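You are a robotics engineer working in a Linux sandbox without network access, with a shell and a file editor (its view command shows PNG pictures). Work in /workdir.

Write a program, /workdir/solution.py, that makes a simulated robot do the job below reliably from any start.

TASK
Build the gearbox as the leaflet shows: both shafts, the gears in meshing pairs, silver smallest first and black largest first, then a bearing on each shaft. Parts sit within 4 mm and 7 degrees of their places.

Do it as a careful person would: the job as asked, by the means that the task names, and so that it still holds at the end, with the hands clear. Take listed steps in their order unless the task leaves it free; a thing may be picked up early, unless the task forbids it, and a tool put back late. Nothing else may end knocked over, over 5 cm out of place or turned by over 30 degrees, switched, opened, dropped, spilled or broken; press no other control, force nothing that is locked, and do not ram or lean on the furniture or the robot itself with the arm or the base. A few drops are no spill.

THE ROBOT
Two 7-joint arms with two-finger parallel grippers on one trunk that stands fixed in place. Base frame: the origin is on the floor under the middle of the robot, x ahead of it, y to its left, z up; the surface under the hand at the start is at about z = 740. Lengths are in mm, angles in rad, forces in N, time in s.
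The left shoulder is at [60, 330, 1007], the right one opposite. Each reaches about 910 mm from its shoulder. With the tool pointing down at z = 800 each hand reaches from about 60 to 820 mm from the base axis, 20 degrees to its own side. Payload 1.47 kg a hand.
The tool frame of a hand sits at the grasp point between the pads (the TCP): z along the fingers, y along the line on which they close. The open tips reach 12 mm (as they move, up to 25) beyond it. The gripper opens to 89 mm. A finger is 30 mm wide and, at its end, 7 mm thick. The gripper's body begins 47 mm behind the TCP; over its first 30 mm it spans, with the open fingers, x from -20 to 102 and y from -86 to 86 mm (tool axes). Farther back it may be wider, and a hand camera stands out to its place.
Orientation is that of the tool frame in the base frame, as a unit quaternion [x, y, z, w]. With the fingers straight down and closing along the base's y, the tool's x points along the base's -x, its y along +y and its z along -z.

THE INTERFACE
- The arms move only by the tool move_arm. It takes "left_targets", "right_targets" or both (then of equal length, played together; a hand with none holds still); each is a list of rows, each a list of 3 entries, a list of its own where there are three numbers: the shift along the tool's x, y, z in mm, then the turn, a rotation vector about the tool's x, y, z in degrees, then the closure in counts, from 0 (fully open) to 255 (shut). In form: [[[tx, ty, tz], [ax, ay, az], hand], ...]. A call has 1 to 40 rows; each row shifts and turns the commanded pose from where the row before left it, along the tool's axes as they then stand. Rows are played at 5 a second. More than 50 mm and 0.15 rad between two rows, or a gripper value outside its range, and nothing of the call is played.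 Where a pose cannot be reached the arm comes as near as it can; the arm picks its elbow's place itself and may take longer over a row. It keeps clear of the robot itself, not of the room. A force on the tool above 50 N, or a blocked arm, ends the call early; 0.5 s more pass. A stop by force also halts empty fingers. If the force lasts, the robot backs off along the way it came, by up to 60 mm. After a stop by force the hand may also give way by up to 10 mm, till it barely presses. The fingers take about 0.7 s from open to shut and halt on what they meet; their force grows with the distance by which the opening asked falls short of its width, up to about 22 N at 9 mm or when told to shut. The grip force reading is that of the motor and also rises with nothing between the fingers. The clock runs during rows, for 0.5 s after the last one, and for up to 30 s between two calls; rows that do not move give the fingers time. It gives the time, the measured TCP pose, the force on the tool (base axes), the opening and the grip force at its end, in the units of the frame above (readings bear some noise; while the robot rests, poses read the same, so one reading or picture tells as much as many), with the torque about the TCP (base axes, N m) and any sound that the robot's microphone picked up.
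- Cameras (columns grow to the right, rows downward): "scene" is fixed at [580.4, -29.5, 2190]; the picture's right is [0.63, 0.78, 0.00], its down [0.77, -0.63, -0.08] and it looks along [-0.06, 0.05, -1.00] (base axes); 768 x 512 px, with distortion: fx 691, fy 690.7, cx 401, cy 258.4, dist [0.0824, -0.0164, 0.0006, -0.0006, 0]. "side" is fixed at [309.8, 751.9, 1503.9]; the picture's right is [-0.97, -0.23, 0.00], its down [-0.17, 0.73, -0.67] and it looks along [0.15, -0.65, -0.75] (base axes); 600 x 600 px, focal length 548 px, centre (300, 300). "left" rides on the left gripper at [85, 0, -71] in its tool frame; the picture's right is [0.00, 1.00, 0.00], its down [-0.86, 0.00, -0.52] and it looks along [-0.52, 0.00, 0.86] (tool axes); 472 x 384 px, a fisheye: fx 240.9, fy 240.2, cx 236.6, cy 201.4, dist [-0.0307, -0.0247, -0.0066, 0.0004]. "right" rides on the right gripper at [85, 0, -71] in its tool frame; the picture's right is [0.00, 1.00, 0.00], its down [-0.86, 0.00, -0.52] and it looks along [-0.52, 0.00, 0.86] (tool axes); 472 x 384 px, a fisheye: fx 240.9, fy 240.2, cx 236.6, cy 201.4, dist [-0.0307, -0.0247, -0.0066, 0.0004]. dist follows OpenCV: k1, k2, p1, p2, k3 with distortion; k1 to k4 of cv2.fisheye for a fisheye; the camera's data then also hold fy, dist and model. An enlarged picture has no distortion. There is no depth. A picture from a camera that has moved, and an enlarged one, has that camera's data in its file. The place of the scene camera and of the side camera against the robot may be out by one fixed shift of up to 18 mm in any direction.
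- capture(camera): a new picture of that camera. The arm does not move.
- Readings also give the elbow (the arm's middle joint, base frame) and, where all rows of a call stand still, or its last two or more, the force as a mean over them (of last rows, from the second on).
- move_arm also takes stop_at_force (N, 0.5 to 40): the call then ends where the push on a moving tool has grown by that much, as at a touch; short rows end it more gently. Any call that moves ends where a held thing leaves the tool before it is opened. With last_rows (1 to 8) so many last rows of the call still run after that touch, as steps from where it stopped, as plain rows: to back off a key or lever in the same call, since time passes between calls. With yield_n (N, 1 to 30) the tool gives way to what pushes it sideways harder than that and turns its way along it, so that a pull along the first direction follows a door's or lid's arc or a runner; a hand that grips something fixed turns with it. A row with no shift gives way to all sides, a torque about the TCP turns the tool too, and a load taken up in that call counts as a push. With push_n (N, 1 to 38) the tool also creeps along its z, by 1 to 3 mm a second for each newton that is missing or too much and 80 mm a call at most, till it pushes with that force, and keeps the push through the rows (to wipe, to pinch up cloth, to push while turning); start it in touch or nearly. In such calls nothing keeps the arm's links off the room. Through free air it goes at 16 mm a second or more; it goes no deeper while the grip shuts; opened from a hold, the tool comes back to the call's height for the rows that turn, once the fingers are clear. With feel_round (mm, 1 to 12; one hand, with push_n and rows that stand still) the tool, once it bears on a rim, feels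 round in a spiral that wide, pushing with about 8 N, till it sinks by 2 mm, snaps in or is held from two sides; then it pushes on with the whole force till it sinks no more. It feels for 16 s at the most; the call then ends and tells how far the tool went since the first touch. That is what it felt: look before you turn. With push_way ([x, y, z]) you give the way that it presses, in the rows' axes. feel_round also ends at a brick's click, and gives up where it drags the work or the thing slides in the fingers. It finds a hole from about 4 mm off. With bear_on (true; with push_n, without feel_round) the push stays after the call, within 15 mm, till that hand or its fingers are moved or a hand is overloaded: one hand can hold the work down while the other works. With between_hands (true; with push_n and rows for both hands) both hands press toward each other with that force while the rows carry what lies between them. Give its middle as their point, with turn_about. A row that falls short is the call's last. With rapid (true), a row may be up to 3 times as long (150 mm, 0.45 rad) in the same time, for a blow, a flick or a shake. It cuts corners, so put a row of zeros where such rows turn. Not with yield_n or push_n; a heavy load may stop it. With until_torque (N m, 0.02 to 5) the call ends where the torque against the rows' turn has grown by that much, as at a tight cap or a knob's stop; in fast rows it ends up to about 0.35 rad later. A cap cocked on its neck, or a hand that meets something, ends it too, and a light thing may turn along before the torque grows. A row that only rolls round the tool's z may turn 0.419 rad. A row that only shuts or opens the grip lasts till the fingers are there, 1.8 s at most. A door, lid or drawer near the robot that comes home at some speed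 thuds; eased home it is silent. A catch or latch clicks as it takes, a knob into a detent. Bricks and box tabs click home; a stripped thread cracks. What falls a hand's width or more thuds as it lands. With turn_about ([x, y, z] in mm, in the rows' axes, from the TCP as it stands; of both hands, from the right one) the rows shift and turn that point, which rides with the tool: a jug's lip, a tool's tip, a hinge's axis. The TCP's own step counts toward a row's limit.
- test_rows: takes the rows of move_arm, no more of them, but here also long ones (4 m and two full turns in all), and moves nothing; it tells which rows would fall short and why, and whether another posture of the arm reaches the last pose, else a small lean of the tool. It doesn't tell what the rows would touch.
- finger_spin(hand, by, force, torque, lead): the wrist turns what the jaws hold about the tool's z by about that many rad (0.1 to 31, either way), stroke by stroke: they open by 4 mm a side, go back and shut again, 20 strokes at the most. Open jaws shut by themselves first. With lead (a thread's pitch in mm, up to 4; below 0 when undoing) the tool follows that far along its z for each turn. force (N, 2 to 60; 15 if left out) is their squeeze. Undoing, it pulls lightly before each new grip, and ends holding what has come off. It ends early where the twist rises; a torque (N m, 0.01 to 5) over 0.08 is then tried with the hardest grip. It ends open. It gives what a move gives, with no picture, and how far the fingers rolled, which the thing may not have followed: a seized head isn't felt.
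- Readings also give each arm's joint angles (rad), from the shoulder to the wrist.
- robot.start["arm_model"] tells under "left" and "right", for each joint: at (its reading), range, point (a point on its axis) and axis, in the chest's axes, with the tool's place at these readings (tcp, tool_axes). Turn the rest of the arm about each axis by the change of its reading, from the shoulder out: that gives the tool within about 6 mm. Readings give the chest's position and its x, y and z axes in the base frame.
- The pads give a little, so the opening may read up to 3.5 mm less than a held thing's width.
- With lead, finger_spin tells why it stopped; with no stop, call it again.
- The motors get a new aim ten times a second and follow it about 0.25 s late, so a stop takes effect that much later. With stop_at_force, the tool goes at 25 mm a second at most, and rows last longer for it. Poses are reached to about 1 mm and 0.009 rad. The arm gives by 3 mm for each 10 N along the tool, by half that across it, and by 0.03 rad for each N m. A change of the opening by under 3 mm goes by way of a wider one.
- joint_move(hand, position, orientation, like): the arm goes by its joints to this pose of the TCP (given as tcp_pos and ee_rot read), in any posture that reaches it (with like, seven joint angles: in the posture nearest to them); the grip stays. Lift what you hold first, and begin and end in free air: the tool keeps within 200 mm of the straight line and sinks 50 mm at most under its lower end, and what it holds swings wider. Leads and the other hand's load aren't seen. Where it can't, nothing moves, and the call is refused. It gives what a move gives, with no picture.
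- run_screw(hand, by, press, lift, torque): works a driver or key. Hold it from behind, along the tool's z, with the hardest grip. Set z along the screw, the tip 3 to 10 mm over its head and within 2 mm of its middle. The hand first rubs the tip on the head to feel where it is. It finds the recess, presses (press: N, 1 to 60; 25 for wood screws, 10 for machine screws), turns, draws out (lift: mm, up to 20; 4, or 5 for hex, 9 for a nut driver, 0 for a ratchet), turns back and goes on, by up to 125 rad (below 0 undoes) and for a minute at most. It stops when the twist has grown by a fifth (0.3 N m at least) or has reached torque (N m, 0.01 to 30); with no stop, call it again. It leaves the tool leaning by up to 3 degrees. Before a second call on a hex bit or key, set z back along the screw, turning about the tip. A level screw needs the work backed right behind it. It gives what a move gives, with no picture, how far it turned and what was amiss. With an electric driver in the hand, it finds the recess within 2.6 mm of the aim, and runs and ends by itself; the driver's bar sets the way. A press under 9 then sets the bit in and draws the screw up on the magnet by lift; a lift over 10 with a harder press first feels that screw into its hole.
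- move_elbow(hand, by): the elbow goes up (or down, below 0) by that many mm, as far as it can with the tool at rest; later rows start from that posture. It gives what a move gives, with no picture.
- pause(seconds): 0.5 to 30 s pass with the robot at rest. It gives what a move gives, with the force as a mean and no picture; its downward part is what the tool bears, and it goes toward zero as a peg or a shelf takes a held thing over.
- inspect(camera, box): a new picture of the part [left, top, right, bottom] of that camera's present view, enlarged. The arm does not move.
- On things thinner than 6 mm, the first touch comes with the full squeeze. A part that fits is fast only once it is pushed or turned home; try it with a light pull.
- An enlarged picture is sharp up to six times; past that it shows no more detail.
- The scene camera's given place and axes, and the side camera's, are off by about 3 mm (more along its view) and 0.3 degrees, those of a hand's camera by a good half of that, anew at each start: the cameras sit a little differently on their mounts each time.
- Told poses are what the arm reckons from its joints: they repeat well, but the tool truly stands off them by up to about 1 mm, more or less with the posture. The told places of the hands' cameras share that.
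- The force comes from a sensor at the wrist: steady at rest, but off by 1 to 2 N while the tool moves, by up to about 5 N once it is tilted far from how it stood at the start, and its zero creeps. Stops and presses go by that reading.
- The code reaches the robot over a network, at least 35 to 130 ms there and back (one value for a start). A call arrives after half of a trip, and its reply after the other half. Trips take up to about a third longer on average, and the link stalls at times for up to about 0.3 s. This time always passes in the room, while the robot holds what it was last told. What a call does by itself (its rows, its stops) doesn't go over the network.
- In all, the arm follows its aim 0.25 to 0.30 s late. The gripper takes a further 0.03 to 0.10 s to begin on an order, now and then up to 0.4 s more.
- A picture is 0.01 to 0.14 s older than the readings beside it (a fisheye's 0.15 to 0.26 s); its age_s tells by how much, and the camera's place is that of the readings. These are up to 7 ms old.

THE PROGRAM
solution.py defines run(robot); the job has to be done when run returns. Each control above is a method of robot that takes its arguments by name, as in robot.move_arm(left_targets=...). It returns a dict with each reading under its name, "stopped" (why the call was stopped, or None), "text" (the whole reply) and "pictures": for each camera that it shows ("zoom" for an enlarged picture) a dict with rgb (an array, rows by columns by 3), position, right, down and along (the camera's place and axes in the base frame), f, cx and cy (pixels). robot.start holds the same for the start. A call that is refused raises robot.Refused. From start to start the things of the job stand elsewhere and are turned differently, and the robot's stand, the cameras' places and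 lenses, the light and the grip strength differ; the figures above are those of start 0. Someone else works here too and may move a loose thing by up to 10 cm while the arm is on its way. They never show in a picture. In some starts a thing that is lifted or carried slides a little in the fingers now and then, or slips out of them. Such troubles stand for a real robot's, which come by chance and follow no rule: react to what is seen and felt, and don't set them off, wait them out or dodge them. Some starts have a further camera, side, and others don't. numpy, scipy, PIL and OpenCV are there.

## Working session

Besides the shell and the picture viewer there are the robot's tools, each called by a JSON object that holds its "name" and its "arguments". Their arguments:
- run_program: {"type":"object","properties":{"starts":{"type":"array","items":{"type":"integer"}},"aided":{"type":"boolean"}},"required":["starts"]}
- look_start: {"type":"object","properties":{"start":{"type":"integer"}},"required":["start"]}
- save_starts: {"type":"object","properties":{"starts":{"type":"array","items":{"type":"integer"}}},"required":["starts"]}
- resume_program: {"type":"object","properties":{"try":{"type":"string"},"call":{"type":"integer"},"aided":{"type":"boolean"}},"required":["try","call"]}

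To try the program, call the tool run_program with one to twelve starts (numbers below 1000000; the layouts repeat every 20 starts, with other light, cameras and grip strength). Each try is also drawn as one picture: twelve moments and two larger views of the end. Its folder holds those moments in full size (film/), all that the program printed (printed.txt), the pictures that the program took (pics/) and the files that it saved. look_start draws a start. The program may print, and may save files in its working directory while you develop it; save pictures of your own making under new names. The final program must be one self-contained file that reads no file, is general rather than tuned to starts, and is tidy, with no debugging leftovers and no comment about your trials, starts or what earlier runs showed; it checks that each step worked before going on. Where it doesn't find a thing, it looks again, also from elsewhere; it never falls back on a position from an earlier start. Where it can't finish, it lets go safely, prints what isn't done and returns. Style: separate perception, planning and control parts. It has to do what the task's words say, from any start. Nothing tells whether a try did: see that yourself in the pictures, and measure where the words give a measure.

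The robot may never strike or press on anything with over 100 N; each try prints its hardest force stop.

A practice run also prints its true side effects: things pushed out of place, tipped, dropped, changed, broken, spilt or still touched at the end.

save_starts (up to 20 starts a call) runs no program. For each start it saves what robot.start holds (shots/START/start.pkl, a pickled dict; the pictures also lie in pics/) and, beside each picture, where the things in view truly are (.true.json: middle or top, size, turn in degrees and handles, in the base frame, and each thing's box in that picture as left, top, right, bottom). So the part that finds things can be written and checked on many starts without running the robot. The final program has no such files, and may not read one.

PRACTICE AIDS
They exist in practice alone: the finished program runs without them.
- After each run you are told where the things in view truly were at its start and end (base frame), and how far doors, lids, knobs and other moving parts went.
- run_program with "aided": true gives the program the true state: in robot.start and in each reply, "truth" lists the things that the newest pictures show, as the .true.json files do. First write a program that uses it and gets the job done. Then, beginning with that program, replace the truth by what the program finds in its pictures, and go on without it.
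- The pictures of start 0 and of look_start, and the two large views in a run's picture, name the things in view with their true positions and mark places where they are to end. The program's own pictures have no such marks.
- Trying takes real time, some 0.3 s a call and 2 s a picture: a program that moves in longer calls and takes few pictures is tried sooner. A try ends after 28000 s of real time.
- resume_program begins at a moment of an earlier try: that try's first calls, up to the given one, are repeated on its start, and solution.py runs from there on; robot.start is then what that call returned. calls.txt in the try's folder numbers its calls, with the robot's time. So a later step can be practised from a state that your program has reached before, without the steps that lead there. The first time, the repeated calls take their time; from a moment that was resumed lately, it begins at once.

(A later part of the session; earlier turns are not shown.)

```bash
cd /workdir; wc -l src/*; cat src/a_geometry.py src/b_view.py
```

```text
  257 src/a_geometry.py
  173 src/b_view.py
  106 src/c_case.py
  277 src/d_parts.py
  380 src/e_plan.py
  193 src/f_arm.py
  374 src/g_job.py
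 1760 total
"""Builds the gearbox: two shafts, four meshing pairs of gears and two bearings.

Lengths are in mm, angles in rad, and places in the robot's base frame.
The file has four parts: the things, perception, planning and control.
"""
from dataclasses import dataclass, field, replace

import cv2
import numpy as np
from scipy.ndimage import maximum_filter
from scipy.spatial.transform import Rotation

# =============================================================================
# The things
# =============================================================================

UP = np.array([0.0, 0.0, 1.0])
TABLE_Z = 740.0
BOARD_Z = 749.0
HOLDER_Z = 771.0
SEAT_Z = 776.0
RIM_Z = 796.0
STACK_BASE = 779.0
STACK_TOP = 864.0
SEAT_SPACING = 40.0
SHAFT_FOOT = 20.0
SHAFT_CHAMFER = 3.0
COLLAR_THICKNESS = 3.0
COLLAR_RADIUS = 10.0
FACE_WIDTH = 10.0
LEAFLET_HALF_WIDTH = 210.0
LEAFLET_TOP = (151.0, 262.0)


def unit(vector):
    return vector / np.linalg.norm(vector, axis=-1, keepdims=True)


def wrap(angle):
    return (angle + np.pi) % (2 * np.pi) - np.pi


def turn(rotation_vector):
    return cv2.Rodrigues(np.asarray(rotation_vector, float))[0]


def yawed(angle):
    return turn([0.0, 0.0, angle])


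def heading(angle):
    angle = np.asarray(angle, float)
    return np.stack([np.cos(angle), np.sin(angle), np.zeros_like(angle)], -1)


def bearing_of(vector):
    return float(np.arctan2(vector[1], vector[0]))


def at_height(point, z):
    return np.array([point[0], point[1], z], float)


def flat_distance(a, b):
    return float(np.hypot(a[0] - b[0], a[1] - b[1]))


@dataclass
class Pose:
    """A place and the three axes of a thing, as the columns of a matrix."""
    place: np.ndarray
    axes: np.ndarray = field(default_factory=lambda: np.eye(3))

    def apply(self, points):
        return np.asarray(points, float) @ self.axes.T + self.place

    def local(self, points):
        return (np.asarray(points, float) - self.place) @ self.axes

    def __mul__(self, other):
        return Pose(self.apply(other.place), self.axes @ other.axes)

    def inverse(self):
        return Pose(-self.place @ self.axes, self.axes.T)

    def moved(self, shift, rotation=(0.0, 0.0, 0.0)):
        return Pose(self.place + shift, turn(rotation) @ self.axes)

    def swung(self, pivot, rotation):
        return Pose(pivot + turn(rotation) @ (self.place - pivot), turn(rotation) @ self.axes)

    @property
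    def axis(self):
        return self.axes[:, 2]

    @property
    def tilt(self):
        return float(np.arccos(min(1.0, abs(self.axes[2, 2]))))

    @property
    def yaw(self):
        return bearing_of(self.axes[:, 0])


def rotation_vector(axes):
    return Rotation.from_matrix(axes).as_rotvec()


def mismatch(one, other):
    """How far two poses are apart, a turn counting as the shift that it gives 80 mm away."""
    return max(np.linalg.norm(one.place - other.place), 80.0 * np.linalg.norm(rotation_vector(one.axes.T @ other.axes)))


def rotation_between(start, end):
    """The shortest rotation, as a vector, that takes one direction to another."""
    across = np.cross(start, end)
    return across * np.arctan2(np.linalg.norm(across), start @ end) / (np.linalg.norm(across) + 1e-12)


def grid(xs, ys, z, spacing):
    """Points that fill a level rectangle and its mirror image in y."""
    axes = [np.linspace(low, high, int(np.ceil((high - low) / spacing)) + 1) for low, high in (xs, ys)]
    points = np.array([(x, y, z) for x in axes[0] for y in axes[1]])
    return np.vstack([points, points[points[:, 1] != 0.0] * [1.0, -1.0, 1.0]])


def circle(radius, z, centre=(0.0, 0.0), start=0.0, end=2 * np.pi, spacing=1.2):
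    """Edge samples along a circle: rows of a point and the edge's direction there."""
    count = max(8, int(radius * (end - start) / spacing))
    angles = start + (end - start) * (np.arange(count) + 0.5) / count
    return np.hstack([heading(angles) * radius + [centre[0], centre[1], z], heading(angles + np.pi / 2)])


def line(start, end, spacing=2.0):
    start, end = np.array(start, float), np.array(end, float)
    count = max(2, int(np.linalg.norm(end - start) / spacing))
    points = start + np.outer((np.arange(count) + 0.5) / count, end - start)
    return np.hstack([points, np.tile(unit(end - start), (count, 1))])


@dataclass(frozen=True)
class Part:
    """A round part with its axis along z, gripped at radius. Its outline lists radius and z from bottom to top."""
    name: str
    black: bool
    radius: float
    outline: tuple

    @property
    def top(self):
        return self.outline[-1][1]

    @property
    def ends(self):
        return np.outer([self.outline[0][1], self.top], UP)

    @property
    def middle(self):
        return self.ends.mean(0)

    @property
    def width(self):
        return 2 * max(radius for radius, _ in self.outline)

    @property
    def extent(self):
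        return max(self.radius, self.top - self.middle[2])

    def depth(self, axis):
        """How far below its origin it reaches when its axis points this way."""
        return max(radius * np.hypot(axis[0], axis[1]) - z * axis[2] for radius, z in self.outline)


@dataclass(frozen=True)
class Wheel(Part):
    """A gear or a bearing, about its middle; x runs through a tooth. The circles are the edges of its face."""
    circles: tuple
    teeth: int = 0
    most_slide = 9.0

    def edges(self, pose, eye, spacing=1.2):
        return np.vstack([circle(radius, z, spacing=spacing) for radius, z in self.circles])

    def resting_axis(self, axis):
        return UP


@dataclass(frozen=True)
class Shaft(Part):
    """A shaft, about the underside of its collar; z points to its top."""
    most_slide = 48.0

    def radius_at(self, z):
        radii, heights = np.transpose(self.outline)
        return np.interp(z, heights + 1e-6 * np.arange(len(heights)), radii, left=0.0, right=0.0)

    def edges(self, pose, eye, spacing=1.2):
        """The edges that show from the point eye. Where the shaft stands low, its foot is in a socket."""
        eye, socketed = pose.local(eye), pose.tilt < 0.3 and pose.place[2] < SEAT_Z + SHAFT_FOOT / 2
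        near, distance = bearing_of(eye), np.hypot(eye[0], eye[1])
        outline = [corner for corner in self.outline if corner[1] >= 0.0 or not socketed]
        edges = [circle(radius, z, spacing=spacing) for radius, z in outline if z != self.top - SHAFT_CHAMFER]
        for (radius, low), (upper_radius, high) in zip(outline, outline[1:]):
            if radius == upper_radius and high - low > 10.0:
                aside = np.arccos(min(1.0, radius / distance))
                for outward in radius * heading([near - aside, near + aside]):
                    edges.append(line(outward + low * UP, outward + high * UP, 3.0 * spacing))
        edges = np.vstack(edges)
        rays = edges[:, None, :3] + unit(eye - edges[:, None, :3]) * np.arange(1.0, 80.0, 1.5)[:, None]
        return edges[np.all(np.hypot(rays[..., 0], rays[..., 1]) > self.radius_at(rays[..., 2]) - 0.1, axis=1)]

    def resting_axis(self, axis):
        """The nearer one of the ways in which it rests: upright in a socket, or lying on its collar and its top."""
        return UP if axis[2] > 0.7 else unit(unit(axis * [1.0, 1.0, 0.0]) - 0.047 * UP)


def gear(name, black, teeth, bore, hub):
    """A gear of module 2, whose pitch radius in mm equals its number of teeth."""
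    root, crest = teeth - 2.5, teeth + 0.8
    circles = [(bore, 6.0), (bore + 1.0, 7.0), (hub, 7.0)]
    circles += [(root - 0.1, 5.0)] * (root > hub + 1.0) + [(root - 2.5, 5.0)] * (root > hub + 5.0)
    return Wheel(name, black, teeth + 2.0, ((hub, -7.0), (crest, -5.0), (crest, 5.0), (hub, 7.0)), tuple(circles), teeth)


SIZES = ("smallest", "small", "large", "largest")
SILVER_GEARS = [gear(f"{size} silver gear", False, teeth, 6.2, 10.15) for size, teeth in zip(SIZES, (13, 16, 19, 22))]
BLACK_GEARS = [gear(f"{size} black gear", True, teeth, 7.67, 11.7) for size, teeth in zip(SIZES, (18, 21, 24, 27))]
BEARING = Wheel("ball bearing", False, 16.0, ((15.7, -5.0), (15.7, 5.0)),
                ((6.2, 4.2), (6.93, 5.0), (8.58, 5.0), (13.3, 5.0), (15.62, 5.0)))
FOOT = ((4.8, -SHAFT_FOOT), (6.0, 1.5 - SHAFT_FOOT), (6.0, 0.0), (COLLAR_RADIUS, 0.0), (COLLAR_RADIUS, COLLAR_THICKNESS))
SHAFTS = [Shaft("main shaft", False, 6.0, (*FOOT, (6.0, 3.0), (6.0, 85.0), (4.2, 88.0))),
          Shaft("lay shaft", True, 6.0, (*FOOT, (7.5, 3.0), (7.5, 57.5), (6.0, 59.0), (6.0, 75.0), (4.2, 78.0)))]


@dataclass(frozen=True)
class Step:
    """A part and its place: on the main seat (0) or the lay seat (1), at height z."""
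    kind: object
    seat: int
    z: float

    def __str__(self):
        return f"{self.kind.name} on the {('main', 'lay')[self.seat]} seat"

    def place_in(self, case):
        return case.apply([self.seat * SEAT_SPACING, 0.0, self.z - SEAT_Z])


def leaflet_steps():
    steps, base = [Step(shaft, seat, SEAT_Z) for seat, shaft in enumerate(SHAFTS)], STACK_BASE
    for pair in [*zip(SILVER_GEARS, reversed(BLACK_GEARS)), (BEARING, BEARING)]:
        steps += [Step(wheel, seat, base + wheel.top) for seat, wheel in enumerate(pair)]
        base += 2 * pair[0].top
    return steps


STEPS = leaflet_steps()


# =============================================================================
# Perception
# =============================================================================

class View:
    """A picture with its camera. `mount` corrects the camera's told pose."""

    def __init__(self, picture, mount=None):
        self.picture = picture
        told = Pose(np.array(picture["position"], float),
                    np.column_stack([picture["right"], picture["down"], picture["along"]]))
        self.camera = told * mount if mount else told
        self.rgb = picture["rgb"].astype(np.float32)
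        self.tones = np.log(self.rgb + 25.0)
        self.light = cv2.GaussianBlur((self.rgb / 255.0) ** 2.2, (0, 0), 0.7)
        self.size = np.array(self.rgb.shape[1::-1])
        self.focal = np.array([picture["f"], picture.get("fy", picture["f"])])
        self.centre = np.array([picture["cx"], picture["cy"]]) - 0.5
        self.fields = {}

    def project(self, points, camera=None):
        x, y, z = np.moveaxis((camera or self.camera).local(points), -1, 0)
        model, k = self.picture.get("model"), self.picture.get("dist")
        if model == "fisheye":
            radius = np.hypot(x, y) + 1e-9
            angle = np.minimum(np.arctan2(radius, z), 1.4)
            scale = angle * np.polyval([k[3], k[2], k[1], k[0], 1.0], angle ** 2) / radius
            x, y = x * scale, y * scale
        else:
            x, y = x / np.maximum(z, 1e-3), y / np.maximum(z, 1e-3)
            if k is not None:
                square = np.minimum(x * x + y * y, 1.5)
                scale = np.polyval([k[4], k[1], k[0], 1.0], square)
                x, y = (x * scale + 2 * k[2] * x * y + k[3] * (square + 2 * x * x),
                        y * scale + 2 * k[3] * x * y + k[2] * (square + 2 * y * y))
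        return np.stack([x, y], -1) * self.focal + self.centre

    def inside(self, pixels, margin=2.0):
        return np.all((pixels >= margin) & (pixels <= self.size - 1 - margin), axis=-1)

    def scale_at(self, point):
        """Pixels to the mm, across the line of sight."""
        across = unit(np.cross(point - self.camera.place, self.camera.axes[:, 1]))
        return float(np.linalg.norm(self.project(point + across) - self.project(point)))

    def slide(self, point, z):
        """The point at height z that is seen in the same direction."""
        ray = point - self.camera.place
        return self.camera.place + ray * (z - self.camera.place[2]) / ray[2]

    def edge_field(self, blur):
        blur = max(0.75, round(blur * 4) / 4)
        if blur not in self.fields:
            self.fields[blur] = edge_field(self.tones, blur)
        return self.fields[blur]


def gradients(tones, blur):
    smooth = cv2.GaussianBlur(tones, (0, 0), blur)
    return [cv2.Sobel(smooth, cv2.CV_32F, dx, 1 - dx, scale=blur / 8) for dx in (1, 0)]


def edge_field(tones, blur):
    """Twice the direction of the gradient, as a complex number: of length 1 on a clear edge, else near 0."""
    right, down = gradients(tones, blur)
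    energy = (right ** 2 + down ** 2).sum(-1)
    return ((right + 1j * down) ** 2).sum(-1) / (energy + 4.0 * np.median(energy[::4, ::4]) + 3e-4)


def sample(image, pixels):
    """The image's values at an array of pixel positions of any shape."""
    flat = pixels.reshape(-1, 2).astype(np.float32)
    padded = np.resize(flat, (-(-len(flat) // 1024), 1024, 2))
    values = cv2.remap(image, padded, None, cv2.INTER_LINEAR, borderMode=cv2.BORDER_REPLICATE)
    return values.reshape((-1,) + image.shape[2:])[:len(flat)].reshape(pixels.shape[:-1] + image.shape[2:])


def project_edges(view, edges, pose):
    """The pixels of edge samples, and the normals of the edges in the picture."""
    pixels = view.project(pose.apply(edges[:, :3]))
    along = unit(view.project(pose.apply(edges[:, :3] + 0.05 * edges[:, 3:])) - pixels + 1e-9)
    return pixels, along[:, ::-1] * [-1.0, 1.0]


def match_edges(view, edges, poses, blur, span=0.0):
    """Slides the edge samples, at each pose, up to span mm about in the picture.

    Returns for each pose how well they then lie on the picture's edges (1 at best), and the shifted pose.
    """
    scale = view.scale_at(poses[0].place)
    field = np.pad(view.edge_field(blur * scale), 1)
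    stride = max(1, int(1.3 * blur * scale))
    steps = stride * np.arange(-round(span * scale / stride), round(span * scale / stride) + 1)
    shifts = np.stack(np.meshgrid(steps, steps), -1).reshape(-1, 2)
    results = []
    for pose in poses:
        pixels, normals = project_edges(view, edges, pose)
        cells = np.clip(np.rint(pixels).astype(int) + 1 + shifts[:, None], 0, view.size + 1)
        scores = (field[cells[..., 1], cells[..., 0]] @ (normals @ [1, -1j]) ** 2).real / len(edges)
        results.append((float(scores.max()), shifts[scores.argmax()], pose))
    across = np.linalg.pinv((view.project(poses[0].place + np.eye(3)) - view.project(poses[0].place)).T)
    return [(score, Pose(pose.place + across @ shift, pose.axes)) for score, shift, pose in results]


def best_of(results):
    return max(results, key=lambda result: result[0])


def nearest_edges(view, pixels, normals, reach):
    """For each pixel, how far along its normal the best edge lies, and a weight for it."""
    steps = np.arange(-reach - 1.0, reach + 1.01, 0.5)
    profile = sample(view.light, pixels[:, None] + steps[:, None] * normals[:, None])
    level = profile.mean((1, 2)) + 0.01
    slope = np.linalg.norm(profile[:, 2:] - profile[:, :-2], axis=-1) / level[:, None]
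    left, middle, right = slope[:, :-2], slope[:, 1:-1], slope[:, 2:]
    steps = steps[2:-2]
    peaks = np.where((middle >= left) & (middle > right), middle / (middle + 0.5), 0.0)
    rows = np.arange(len(pixels))
    best = np.argmax(peaks * np.exp(-0.7 * (steps / reach) ** 2), axis=1)
    left, middle, right = left[rows, best], middle[rows, best], right[rows, best]
    between = np.clip(0.5 * (left - right) / np.minimum(left - 2 * middle + right, -1e-6), -0.5, 0.5)
    weights = np.clip(peaks[rows, best] * 4.0 - 0.3, 0.0, 1.0) * view.inside(pixels, reach + 2)
    return steps[best] + 0.5 * between, weights


def fit_edges(sights, state, spread, reaches):
    """Finds the parameters that lay the edge samples on the pictures' edges.

    sights: pairs of a view and its edge samples. state(parameters, view) gives the thing's pose and
    the camera's. spread: how far each parameter may plausibly be from zero. reaches: how far, in
    pixels, the edges are sought in each round. Returns the parameters and the share of samples that fit.
    """
    spread = np.asarray(spread, float)
    values = np.zeros(len(spread))

    def pixels_at(parameters):
        parts = []
        for view, edges in sights:
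            pose, camera = state(parameters, view)
            parts.append(view.project(pose.apply(edges[:, :3]), camera))
        return np.vstack(parts)

    share = 0.0
    for reach in reaches:
        pixels, normals, offsets, weights = pixels_at(values), [], [], []
        for (view, edges), own in zip(sights, np.split(pixels, np.cumsum([len(e) for _, e in sights]))):
            normals.append(project_edges(view, edges, state(values, view)[0])[1])
            offset, weight = nearest_edges(view, own, normals[-1], reach)
            offsets.append(offset)
            weights.append(weight)
        normals, offsets, weights = np.vstack(normals), np.hstack(offsets), np.hstack(weights)
        jacobian = np.column_stack([np.sum((pixels_at(values + step) - pixels) * normals, 1) / 1e-3
                                    for step in np.diag(spread * 1e-3)])
        step, trust = np.zeros(len(spread)), weights
        for _ in range(5):
            step = np.linalg.solve((jacobian.T * trust) @ jacobian + 3.0 * np.eye(len(spread)),
                                   (jacobian.T * trust) @ offsets - 3.0 * values / spread)
            misses = offsets - jacobian @ step
            trust = weights / (1.0 + (misses / (0.25 * reach)) ** 2) ** 2
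        values = values + step * spread
        share = float(np.mean(weights * (np.abs(misses) < 0.8)))
    return values, share


def refine(sights, pose, spread, reaches=(4, 3, 2, 2, 1.5), frame=np.eye(3)):
    """Fits a pose; spread gives the freedom of its shift along, and its turn about, the frame's axes."""
    def state(values, view):
        return pose.moved(frame @ values[:3], frame @ values[3:]), None

    values, share = fit_edges(sights, state, np.maximum(spread, 1e-6), reaches)
    return state(values, None)[0], share
```

```bash
cd /workdir; cat src/c_case.py
```

```text
class Map:
    """Pictures laid flat on the plane at height z; where they overlap, the later one counts."""

    def __init__(self, views, low, high, z, step=1.0):
        self.views, self.step = views, step
        xs, ys = np.arange(low[0], high[0], step), np.arange(low[1], high[1], step)
        self.points = np.stack(np.broadcast_arrays(xs[:, None], ys[None, :], z), -1).astype(np.float32)
        self.source = np.full(self.points.shape[:2], -1)
        self.tones = np.zeros(self.points.shape, np.float32)
        depth = np.full(self.source.shape, -np.inf)
        for index, view in enumerate(views):
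            pixels = view.project(self.points).astype(np.float32)
            room = np.minimum(pixels, view.size - 1 - pixels).min(-1)
            room = np.where(room > 1, np.minimum(room, 60) + view.focal[0] / 30, -np.inf)
            mask = room > depth
            self.tones[mask] = sample(view.tones, pixels[mask])
            self.source[mask], depth[mask] = index, room[mask]
        seen = self.source >= 0
        if seen.any():
            self.tones[~seen] = np.median(self.tones[seen], axis=0)

    def filtered(self, image, kernel):
        return cv2.filter2D(image, -1, kernel.astype(np.float32), borderType=cv2.BORDER_REPLICATE)

    def offsets(self, radius):
        steps = np.arange(-round(radius / self.step), round(radius / self.step) + 1) * self.step
        return steps[None, :] + 1j * steps[:, None]

    def ring_mean(self, image, inner, outer):
        distance = np.abs(self.offsets(outer))
        kernel = (distance >= inner) & (distance <= outer)
        return self.filtered(image, kernel / kernel.sum())

    def rough(self):
        """1 where a sharp edge runs, 0 on plain wood or on the table."""
        blur = max(0.7, 0.7 / self.step)
        slope = np.sqrt(sum((part ** 2).sum(-1) for part in gradients(self.tones, blur)))
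        return np.clip(slope / 0.05 - 1.0, 0.0, 1.0)

    def peaks(self, score, spacing, count, floor):
        """The cells of the best local maxima."""
        top = (score == maximum_filter(score, int(2 * spacing / self.step) + 1)) & (score > floor) & (self.source >= 0)
        return sorted(zip(*np.nonzero(top)), key=lambda cell: -score[cell])[:count]

    def view_at(self, cell):
        return self.views[self.source[cell]]


CRANK_CENTRE = (-87.6, 0.0)
BOLT_HOLES = [(85.6, 0.0)] + [(x, side * y) for side in (-1, 1)
                              for x, y in ((-131.5, 27.95), (-83.65, 52.85), (-11.95, 54.8), (53.75, 54.8))]


def case_edges(seats):
    """The case's edges about the main seat, x toward the lay seat; seats: those that are still bare."""
    rim = RIM_Z - SEAT_Z
    edges = [circle(radius, 0.0, CRANK_CENTRE, spacing=2.5) for radius in (14.2, 21.45)]
    edges += [circle(radius, 0.0, (seat * SEAT_SPACING, 0.0), spacing=2.0) for seat in seats for radius in (8.8, 13.15)]
    for hole in BOLT_HOLES:
        outward = bearing_of(np.subtract(hole, CRANK_CENTRE if hole[0] < -50 else (np.clip(hole[0], -5, 47), 0.0)))
        edges += [circle(2.8, rim, hole, spacing=1.6), circle(7.0, rim, hole, outward - 1.3, outward + 1.3, 2.0)]
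    edges += [line((-2.0, y, rim), (43.0, y, rim), 3.0) for y in (-54.8, -48.8, 48.8, 54.8)]
    return np.vstack(edges)


def find_case(views, low, high, seats):
    """Finds the case by the dark ring of its crank bearing. Returns its pose, or None."""
    chart = Map(views, low, high, SEAT_Z, 1.5)
    grey = chart.tones.mean(-1)
    rings = np.minimum(chart.ring_mean(grey, 10.5, 13.5), chart.ring_mean(grey, 22.5, 26.0))
    edges, best, best_share = case_edges(seats), None, 0.3
    for cell in chart.peaks(rings - chart.ring_mean(grey, 15.5, 20.0), 15, 5, 0.1):
        point, view = chart.points[cell].astype(float), chart.view_at(cell)
        poses = [Pose(point - CRANK_CENTRE[0] * heading(yaw), yawed(yaw)) for yaw in np.radians(np.arange(0, 360, 1.5))]
        pose = best_of(match_edges(view, edges, poses, 1.2))[1]
        pose, share = refine([(view, edges)], pose, [3.0, 3.0, 5.0, 0.0, 0.0, 0.05])
        if share > best_share:
            best, best_share = pose, share
    return best


def calibrate(views, near, seats):
    """The error of a hand camera's mount, from views of the case with the wrist at several turns.

    Returns the mount's correction and the case's pose, or None if the views do not agree.
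    """
    found = [(view, find_case([view], near - 150, near + 150, seats)) for view in views]
    found = [(view, pose) for view, pose in found if pose]
    if len(found) < 2:
        return None
    rows = np.vstack([np.hstack([view.camera.axes, -np.eye(3)[:, :2]]) for view, _ in found])
    rough = np.linalg.lstsq(rows, np.hstack([SEAT_Z * UP - pose.place for _, pose in found]), rcond=None)[0]
    case = Pose(at_height(rough[3:], SEAT_Z), found[0][1].axes)

    def state(values, view):
        mount = Pose(rough[:3] + values[:3], turn(values[3:6]))
        return case.moved([values[6], values[7], 0.0], [0.0, 0.0, values[8]]), view.camera * mount

    sights = [(view, case_edges(seats)) for view, _ in found]
    values, share = fit_edges(sights, state, [2, 2, 2, 0.005, 0.005, 0.005, 2, 2, 0.02], (3, 2, 1.5, 1.5))
    mount = Pose(rough[:3] + values[:3], turn(values[3:6]))
    if share < 0.4 or np.linalg.norm(mount.place) > 10.0:
        return None
    return mount, state(values, found[0][0])[0]
```

```bash
cd /workdir; cat src/d_parts.py
```

```text
@dataclass(eq=False)
class Sighting:
    """A part where it was seen. Its kind is None if that isn't known; score runs from 0 to 1."""
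    kind: object
    pose: Pose
    score: float
    close_up: bool = False

    @property
    def middle(self):
        return self.pose.apply(self.kind.middle) if self.kind else self.pose.place

    def coincides(self, other):
        return flat_distance(self.middle, other.middle) < 16.0


def sights_of(view, kind, pose):
    return [(view, kind.edges(pose, view.camera.place))]


def facing(view, pose):
    """The pose of a round part, rolled so that its x is on the camera's side."""
    return Pose(pose.place, pose.axes @ yawed(bearing_of(pose.local(view.camera.place))))


def tooth_pattern(view, wheel, pose):
    """How clearly the gear's number of teeth shows (0 to 1), and the pose turned so that x meets a tooth.

    The flat crest of each tooth has the colour of the gear's face, whatever lies behind it.
    """
    angles = np.linspace(0.0, 2 * np.pi, 16 * wheel.teeth, endpoint=False)

    def ring(radius, z):
        return sample(view.tones, view.project(pose.apply(radius * heading(angles) + z * UP)))

    root, hub = wheel.teeth - 2.5, wheel.outline[0][0]
    face = ring(root - 1.2, 5.0) if root > hub + 3.0 else ring(hub - 1.5, 7.0)
    unlike = np.mean([np.abs(ring(root + out, 5.0) - face).mean(-1) for out in (0.8, 1.4, 2.0)], axis=0)
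    likeness = np.exp(-unlike / (np.median(unlike) + 0.02))
    wave = np.mean((likeness - likeness.mean()) * np.exp(1j * wheel.teeth * angles)) / (likeness.std() + 0.02)
    return min(1.0, 1.6 * abs(wave)), Pose(pose.place, pose.axes @ yawed(np.angle(wave) / wheel.teeth))


def seal_redness(view, pose):
    """How clearly a bearing's red seal shows against its steel races, from 0 to 1."""
    def redness(radius):
        tones = sample(view.tones, view.project(pose.apply(circle(radius, 5.0)[:, :3])))
        return tones[:, 0] - tones[:, 1:].mean(-1)

    return float(np.clip(np.percentile(redness(11.0), 25) - np.median(redness(14.6)), 0.0, 0.25) / 0.25)


def shade_match(view, kind, points, divide):
    """1 if the grey level at the points is on the part's side of the divide between black and silver, else less."""
    excess = np.median(sample(view.rgb, view.project(points)).mean(-1)) - divide
    return 1.0 - 0.45 * np.clip((excess if kind.black else -excess) / 30.0, 0.0, 1.0)


def judge(view, kind, pose):
    score = max(0.0, match_edges(*sights_of(view, kind, pose)[0], [pose], 0.2)[0][0])
    if isinstance(kind, Shaft):
        score *= score * shade_match(view, kind, pose.apply(np.outer(np.arange(10.0, 70.0, 3.0), UP)), 90.0)
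    elif kind is BEARING:
        score *= seal_redness(view, pose)
    else:
        clarity, pose = tooth_pattern(view, kind, pose)
        hub_face = pose.apply(circle(kind.outline[0][0] - 1.5, kind.top)[:, :3])
        score = np.sqrt(score * clarity) * shade_match(view, kind, hub_face, 110.0)
    return Sighting(kind, pose, float(score))


def match_part(view, kind, poses, blur, span):
    """Scores and shifted poses, the best first."""
    poses = [facing(view, pose) for pose in poses]
    edges = kind.edges(poses[0], view.camera.place, max(2.0, 2.5 * blur))
    return sorted(match_edges(view, edges, poses, blur, span), key=lambda match: -match[0])


def recognise(view, guesses, span, freedom=(3.0, 3.0, 4.0, 0.15, 0.15, 0.15), frame=np.eye(3), tries=6):
    """The best fitting one of the guesses, which map kinds to poses that may be span mm off."""
    rough = [(score * 0.85 ** rank, kind, pose) for kind, poses in guesses.items()
             for rank, (score, pose) in enumerate(match_part(view, kind, poses, 0.45, span)[:tries])]
    sightings = []
    for _, kind, pose in sorted(rough, key=lambda match: -match[0])[:tries]:
        reaches = np.linspace(max(1.5, view.scale_at(pose.place)), 1.5, 5)
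        sightings.append(judge(view, kind, refine(sights_of(view, kind, pose), pose, freedom, reaches, frame)[0]))
    return surest(sightings)


def surest(sightings):
    return max(sightings, key=lambda sighting: sighting.score)


def distinct(sightings):
    """The sightings without those that a surer one at the same place rules out."""
    ranked = sorted(sightings, key=lambda sighting: (sighting.kind is None, -sighting.score))
    return [sighting for index, sighting in enumerate(ranked) if not any(map(sighting.coincides, ranked[:index]))]


def leans(tilt, count):
    return [tilt * heading(way) for way in np.linspace(0.0, 2 * np.pi, count, endpoint=False)]


def see_again(view, sighting, span):
    """A closer fit of a part that is thought to lie within span mm of where it was seen."""
    kind, pose = sighting.kind, sighting.pose
    swings = [pose.swung(sighting.middle, pose.axes @ lean) for lean in leans(min(0.18, 3.0 / kind.extent), 6)]
    return recognise(view, {kind: [pose] + swings}, span, tries=4)


def resting_poses(view, point, kind, floors):
    """The ways in which a part may rest on one of the floors, if its bore or collar is seen at point."""
    if isinstance(kind, Shaft):
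        return [Pose(view.slide(point, HOLDER_Z + COLLAR_THICKNESS) - COLLAR_THICKNESS * UP)]
    rests = [(floor + kind.top, np.eye(3)) for floor in floors]
    rests += [(floors[0] + kind.top + 5.0, turn(lean)) for lean in leans(0.3, 8) + leans(0.55, 12)]
    return [Pose(view.slide(point, z + kind.top * axes[2, 2]) - kind.top * axes[:, 2], axes) for z, axes in rests]


def identify(view, point, kinds, floors, span):
    """Which of the kinds lies within span mm of the line of sight through point, and how."""
    first = recognise(view, {kind: resting_poses(view, point, kind, floors) for kind in kinds}, span)
    return surest([first, see_again(view, first, 1.5)])


def home_in(view, kind, pose):
    """Fits a part from a rough pose, by ever smaller steps of its attitude and its distance."""
    for step in (4.0, 4.0, 2.0, 1.0):
        middle = pose.apply(kind.middle)
        swings = [pose.axes @ [x / kind.extent, y / max(kind.radius, 13.0), 0.0]
                  for x in (0.0, -step, step) for y in (0.0, -step, step)]
        poses = [pose.swung(middle, swing).moved(way * unit(middle - view.camera.place))
                 for swing in swings for way in (0.0, -2.0 * step, 2.0 * step)]
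        pose = match_part(view, kind, poses, 0.3 + 0.15 * step, step)[0][1]
    return recognise(view, {kind: [pose]}, 1.0)


def hunt(view, kind, points, span):
    """A thorough search for a part that may have fallen in any attitude, its middle within span of one of the points."""
    tilts = (1.6, 1.1, 0.6) if isinstance(kind, Shaft) else (0.0, 0.3, 0.6, 0.9, 1.2, 1.5)
    attitudes = [turn(lean) for tilt in tilts for lean in leans(tilt, 1 + int(1.2 * kind.extent * np.sin(tilt)))]
    rough = []
    for point in points:
        poses = [Pose(point - axes @ kind.middle, axes) for axes in attitudes]
        rough += match_part(view, kind, poses, 1.1, span)[:3]
    return [home_in(view, kind, pose) for _, pose in sorted(rough, key=lambda match: -match[0])[:10]]


def settled(view, sighting, floors):
    """The sighting made exact by what holds for a thing at rest: it lies flat or it leans, on a floor."""
    kind, pose = sighting.kind, sighting.pose
    sights, turning, rest = sights_of(view, kind, pose), [0.05, 0.05, 0.05], kind.resting_axis(pose.axis)
    if np.linalg.norm(rest - pose.axis) < (min(0.2, 3.0 / kind.radius) if rest is UP else 0.07):
        pose, turning = pose.swung(sighting.middle, rotation_between(pose.axis, rest)), [0.0, 0.0, 0.05]
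        pose = refine(sights, pose, [2.0, 2.0, 4.0] + turning, (2, 1.5, 1.5))[0]
    heights = np.array(floors) + kind.depth(pose.axis)
    if isinstance(kind, Shaft) and rest is UP:
        heights = np.array([HOLDER_Z, SEAT_Z])
    z = heights[np.argmin(np.abs(heights - pose.place[2]))]
    if abs(z - pose.place[2]) < 3.5:
        pose = refine(sights, Pose(view.slide(pose.place, z), pose.axes), [2.0, 2.0, 0.0] + turning, (2, 1.5))[0]
    return replace(sighting, pose=pose)


def tooth_phase(view, sighting):
    """A gear's pose with x exactly on a tooth, from the outlines of the teeth's crests in a close-up."""
    teeth, crests = sighting.kind.teeth, []
    for tooth in np.linspace(0.0, 2 * np.pi, teeth, endpoint=False):
        for side in (-1, 1):
            ends = np.array([[teeth - 2.1, 0.58 * side, 5.0], [teeth + 0.1, 0.38 * side, 5.0]]) @ yawed(tooth).T
            crests.append(line(*ends, 0.5))
    poses = [sighting.pose * Pose(np.zeros(3), yawed(phase / teeth)) for phase in np.radians(np.arange(0, 360, 10))]
    return best_of(match_edges(view, np.vstack(crests), poses, 0.15))[1]


def see_held(view, tool, kind, held):
    """The part between the fingers, which may have slid down or swung from the pose held in the tool."""
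    expected, pads = tool * held, tool.apply([0.0, 0.0, 14.0])

    def search(swings, freedom):
        poses = [expected.moved(-slide * UP).swung(pads, swing * tool.axes[:, 1])
                 for swing in swings for slide in np.arange(-3.0, kind.most_slide, 3.0)]
        return recognise(view, {kind: poses}, 3.0, [2.0, 1.5, 3.0, 0.005, freedom, 0.0], tool.axes)

    straight = search([0.0, -0.02, 0.02], 0.01) if isinstance(kind, Shaft) else search([0.0], 0.0)
    swung = search(np.outer([0.05, 0.09, 0.14, 0.22, 0.32, 0.45], [-1.0, 1.0]).ravel(), 0.05)
    if swung.score > 1.25 * straight.score + 0.05:
        return swung
    ray, offset = unit(straight.pose.place - view.camera.place), straight.pose.place - expected.place
    trust = ray / np.array([0.5, 0.5, kind.most_slide / 3.0]) ** 2
    along = -(trust @ offset) / (trust @ ray + (1.0 if isinstance(kind, Shaft) else 0.16))
    return replace(straight, pose=straight.pose.moved(along * ray))


def see_fitted(view, step, case):
    """The step's part on its seat's axis, at whatever height it has stopped."""
    rises = np.arange(0.0, 22.0 if isinstance(step.kind, Shaft) else STACK_TOP + 10.0 - step.z, 2.5)
    poses = [Pose(step.place_in(case) + rise * UP) for rise in rises]
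    return recognise(view, {step.kind: poses}, 1.0, [0.5, 0.5, 3.0, 0.02, 0.02, 0.0])


def clutter(chart):
    """How densely edges of several directions lie about each cell of a map."""
    field = edge_field(chart.tones, 0.7 / chart.step)
    clear = field / (np.abs(field) + 1e-6) * chart.rough()
    straight = np.hypot(chart.ring_mean(clear.real.copy(), 0, 13), chart.ring_mean(clear.imag.copy(), 0, 13))
    return chart.ring_mean(np.abs(clear), 0, 13) - straight


def find_spots(chart, count):
    """Small lone things on a map: for each its point, its view, how well it is ringed as a bore is, and its score."""
    field, offsets = edge_field(chart.tones, 0.7 / chart.step), chart.offsets(15.0)
    radii = np.abs(offsets) + 1e-6
    kernel = (offsets / radii) ** 2 / radii * ((radii > 4.5) & (radii < 14.5))
    kernel /= np.abs(kernel).sum()
    ringed = chart.filtered(field.real.copy(), kernel.real) + chart.filtered(field.imag.copy(), kernel.imag)
    busy = clutter(chart)
    score = np.maximum(ringed, 0.0) + busy - 1.5 * chart.ring_mean(busy, 40, 50)
    return [(chart.points[cell].astype(float), chart.view_at(cell), float(ringed[cell]), float(score[cell]))
            for cell in chart.peaks(score, 14.0, count, 0.3)]


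def find_changes(before, now, count):
    """Where something has turned up between two maps from the same camera: the points and their scores."""
    change = cv2.GaussianBlur(now.tones - before.tones, (0, 0), 1.5 / now.step)
    for source in np.unique(now.source):
        change[now.source == source] -= np.median(change[now.source == source], axis=0)
    changed = np.clip(np.linalg.norm(change, axis=-1) / 0.2 - 0.5, 0.0, 1.0)
    score = now.ring_mean(changed * now.ring_mean(now.rough(), 0, 3), 0, 14)
    return [(now.points[cell].astype(float), float(score[cell])) for cell in now.peaks(score, 35.0, count, 0.08)]


def find_leaflet(view, low, high):
    """The middle of the standing leaflet's foot, with x the way that it leans; None if it isn't seen."""
    chart = Map([view], low, high, TABLE_Z, 3.0)
    field, offsets, feet = edge_field(chart.tones, 1.0), chart.offsets(LEAFLET_HALF_WIDTH + 60.0), []
    for yaw in np.radians(np.arange(-80, 81, 1.5)):
        turned = offsets * np.exp(1j * yaw)
        foot = (np.abs(turned.imag) < 3.0) * np.sign(LEAFLET_HALF_WIDTH - np.abs(turned.real))
        score = chart.filtered(-(field * np.exp(2j * yaw)).real.astype(np.float32), foot / np.abs(foot).sum())
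        feet += [(score[cell], Pose(chart.points[cell].astype(float), yawed(yaw))) for cell in chart.peaks(score, 30, 2, 0.15)]
    corners = [(x, side * LEAFLET_HALF_WIDTH, z) for x, z, side in
               ((0.0, 0.0, -1), (0.0, 0.0, 1), (*LEAFLET_TOP, 1), (*LEAFLET_TOP, -1))]
    outline = np.vstack([line(corners[index - 1], corners[index], 8.0) for index in range(4)])
    matches = []
    for _, foot in sorted(feet, key=lambda found: -found[0])[:30]:
        matches += match_edges(view, outline, [foot.moved(y * foot.axes[:, 1]) for y in (0, -50, 50)], 2.5, 25.0)
    if not matches or best_of(matches)[0] < 0.3:
        return None
    pose = best_of(matches)[1]
    return Pose(view.slide(pose.place, TABLE_Z), pose.axes)


def open_ground(view, centre, radius, floor, part=None):
    """A function that tells how much of the ground under some points shows edges other than the part's.

    What lies beyond a long straight edge, as seen from the part, may be a ledge and counts as well.
    """
    chart = Map([view], centre - radius, centre + radius, floor, 0.7)
    rough = np.where(chart.source >= 0, chart.rough(), 0.3).astype(np.float32)

    def cells(points):
        return ((points[..., :2] - chart.points[0, 0, :2]) / chart.step)[..., ::-1]

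    if part:
        rims = np.vstack([circle(radius + 2.5, z)[:, :3] for radius, z in part.kind.outline])
        outline = np.array([view.slide(point, floor) for point in part.pose.apply(rims)])
        cv2.fillConvexPoly(rough, cv2.convexHull(np.rint(cells(outline)).astype(np.int32)), 0.0)
        lines = cv2.HoughLines((rough > 0.6).astype(np.uint8), 1.0, np.pi / 180, int(55.0 / chart.step))
        for distance, angle in [] if lines is None else lines[:4, 0]:
            normal = heading(angle)[:2]
            beyond = (cells(chart.points) @ normal - distance) * np.sign(distance - cells(part.middle) @ normal) > 0.0
            rough[beyond] = np.maximum(rough[beyond], 0.6)
    rough = cv2.GaussianBlur(rough, (0, 0), 2.0)
    return lambda points: float(sample(rough, cells(points)).mean())
```

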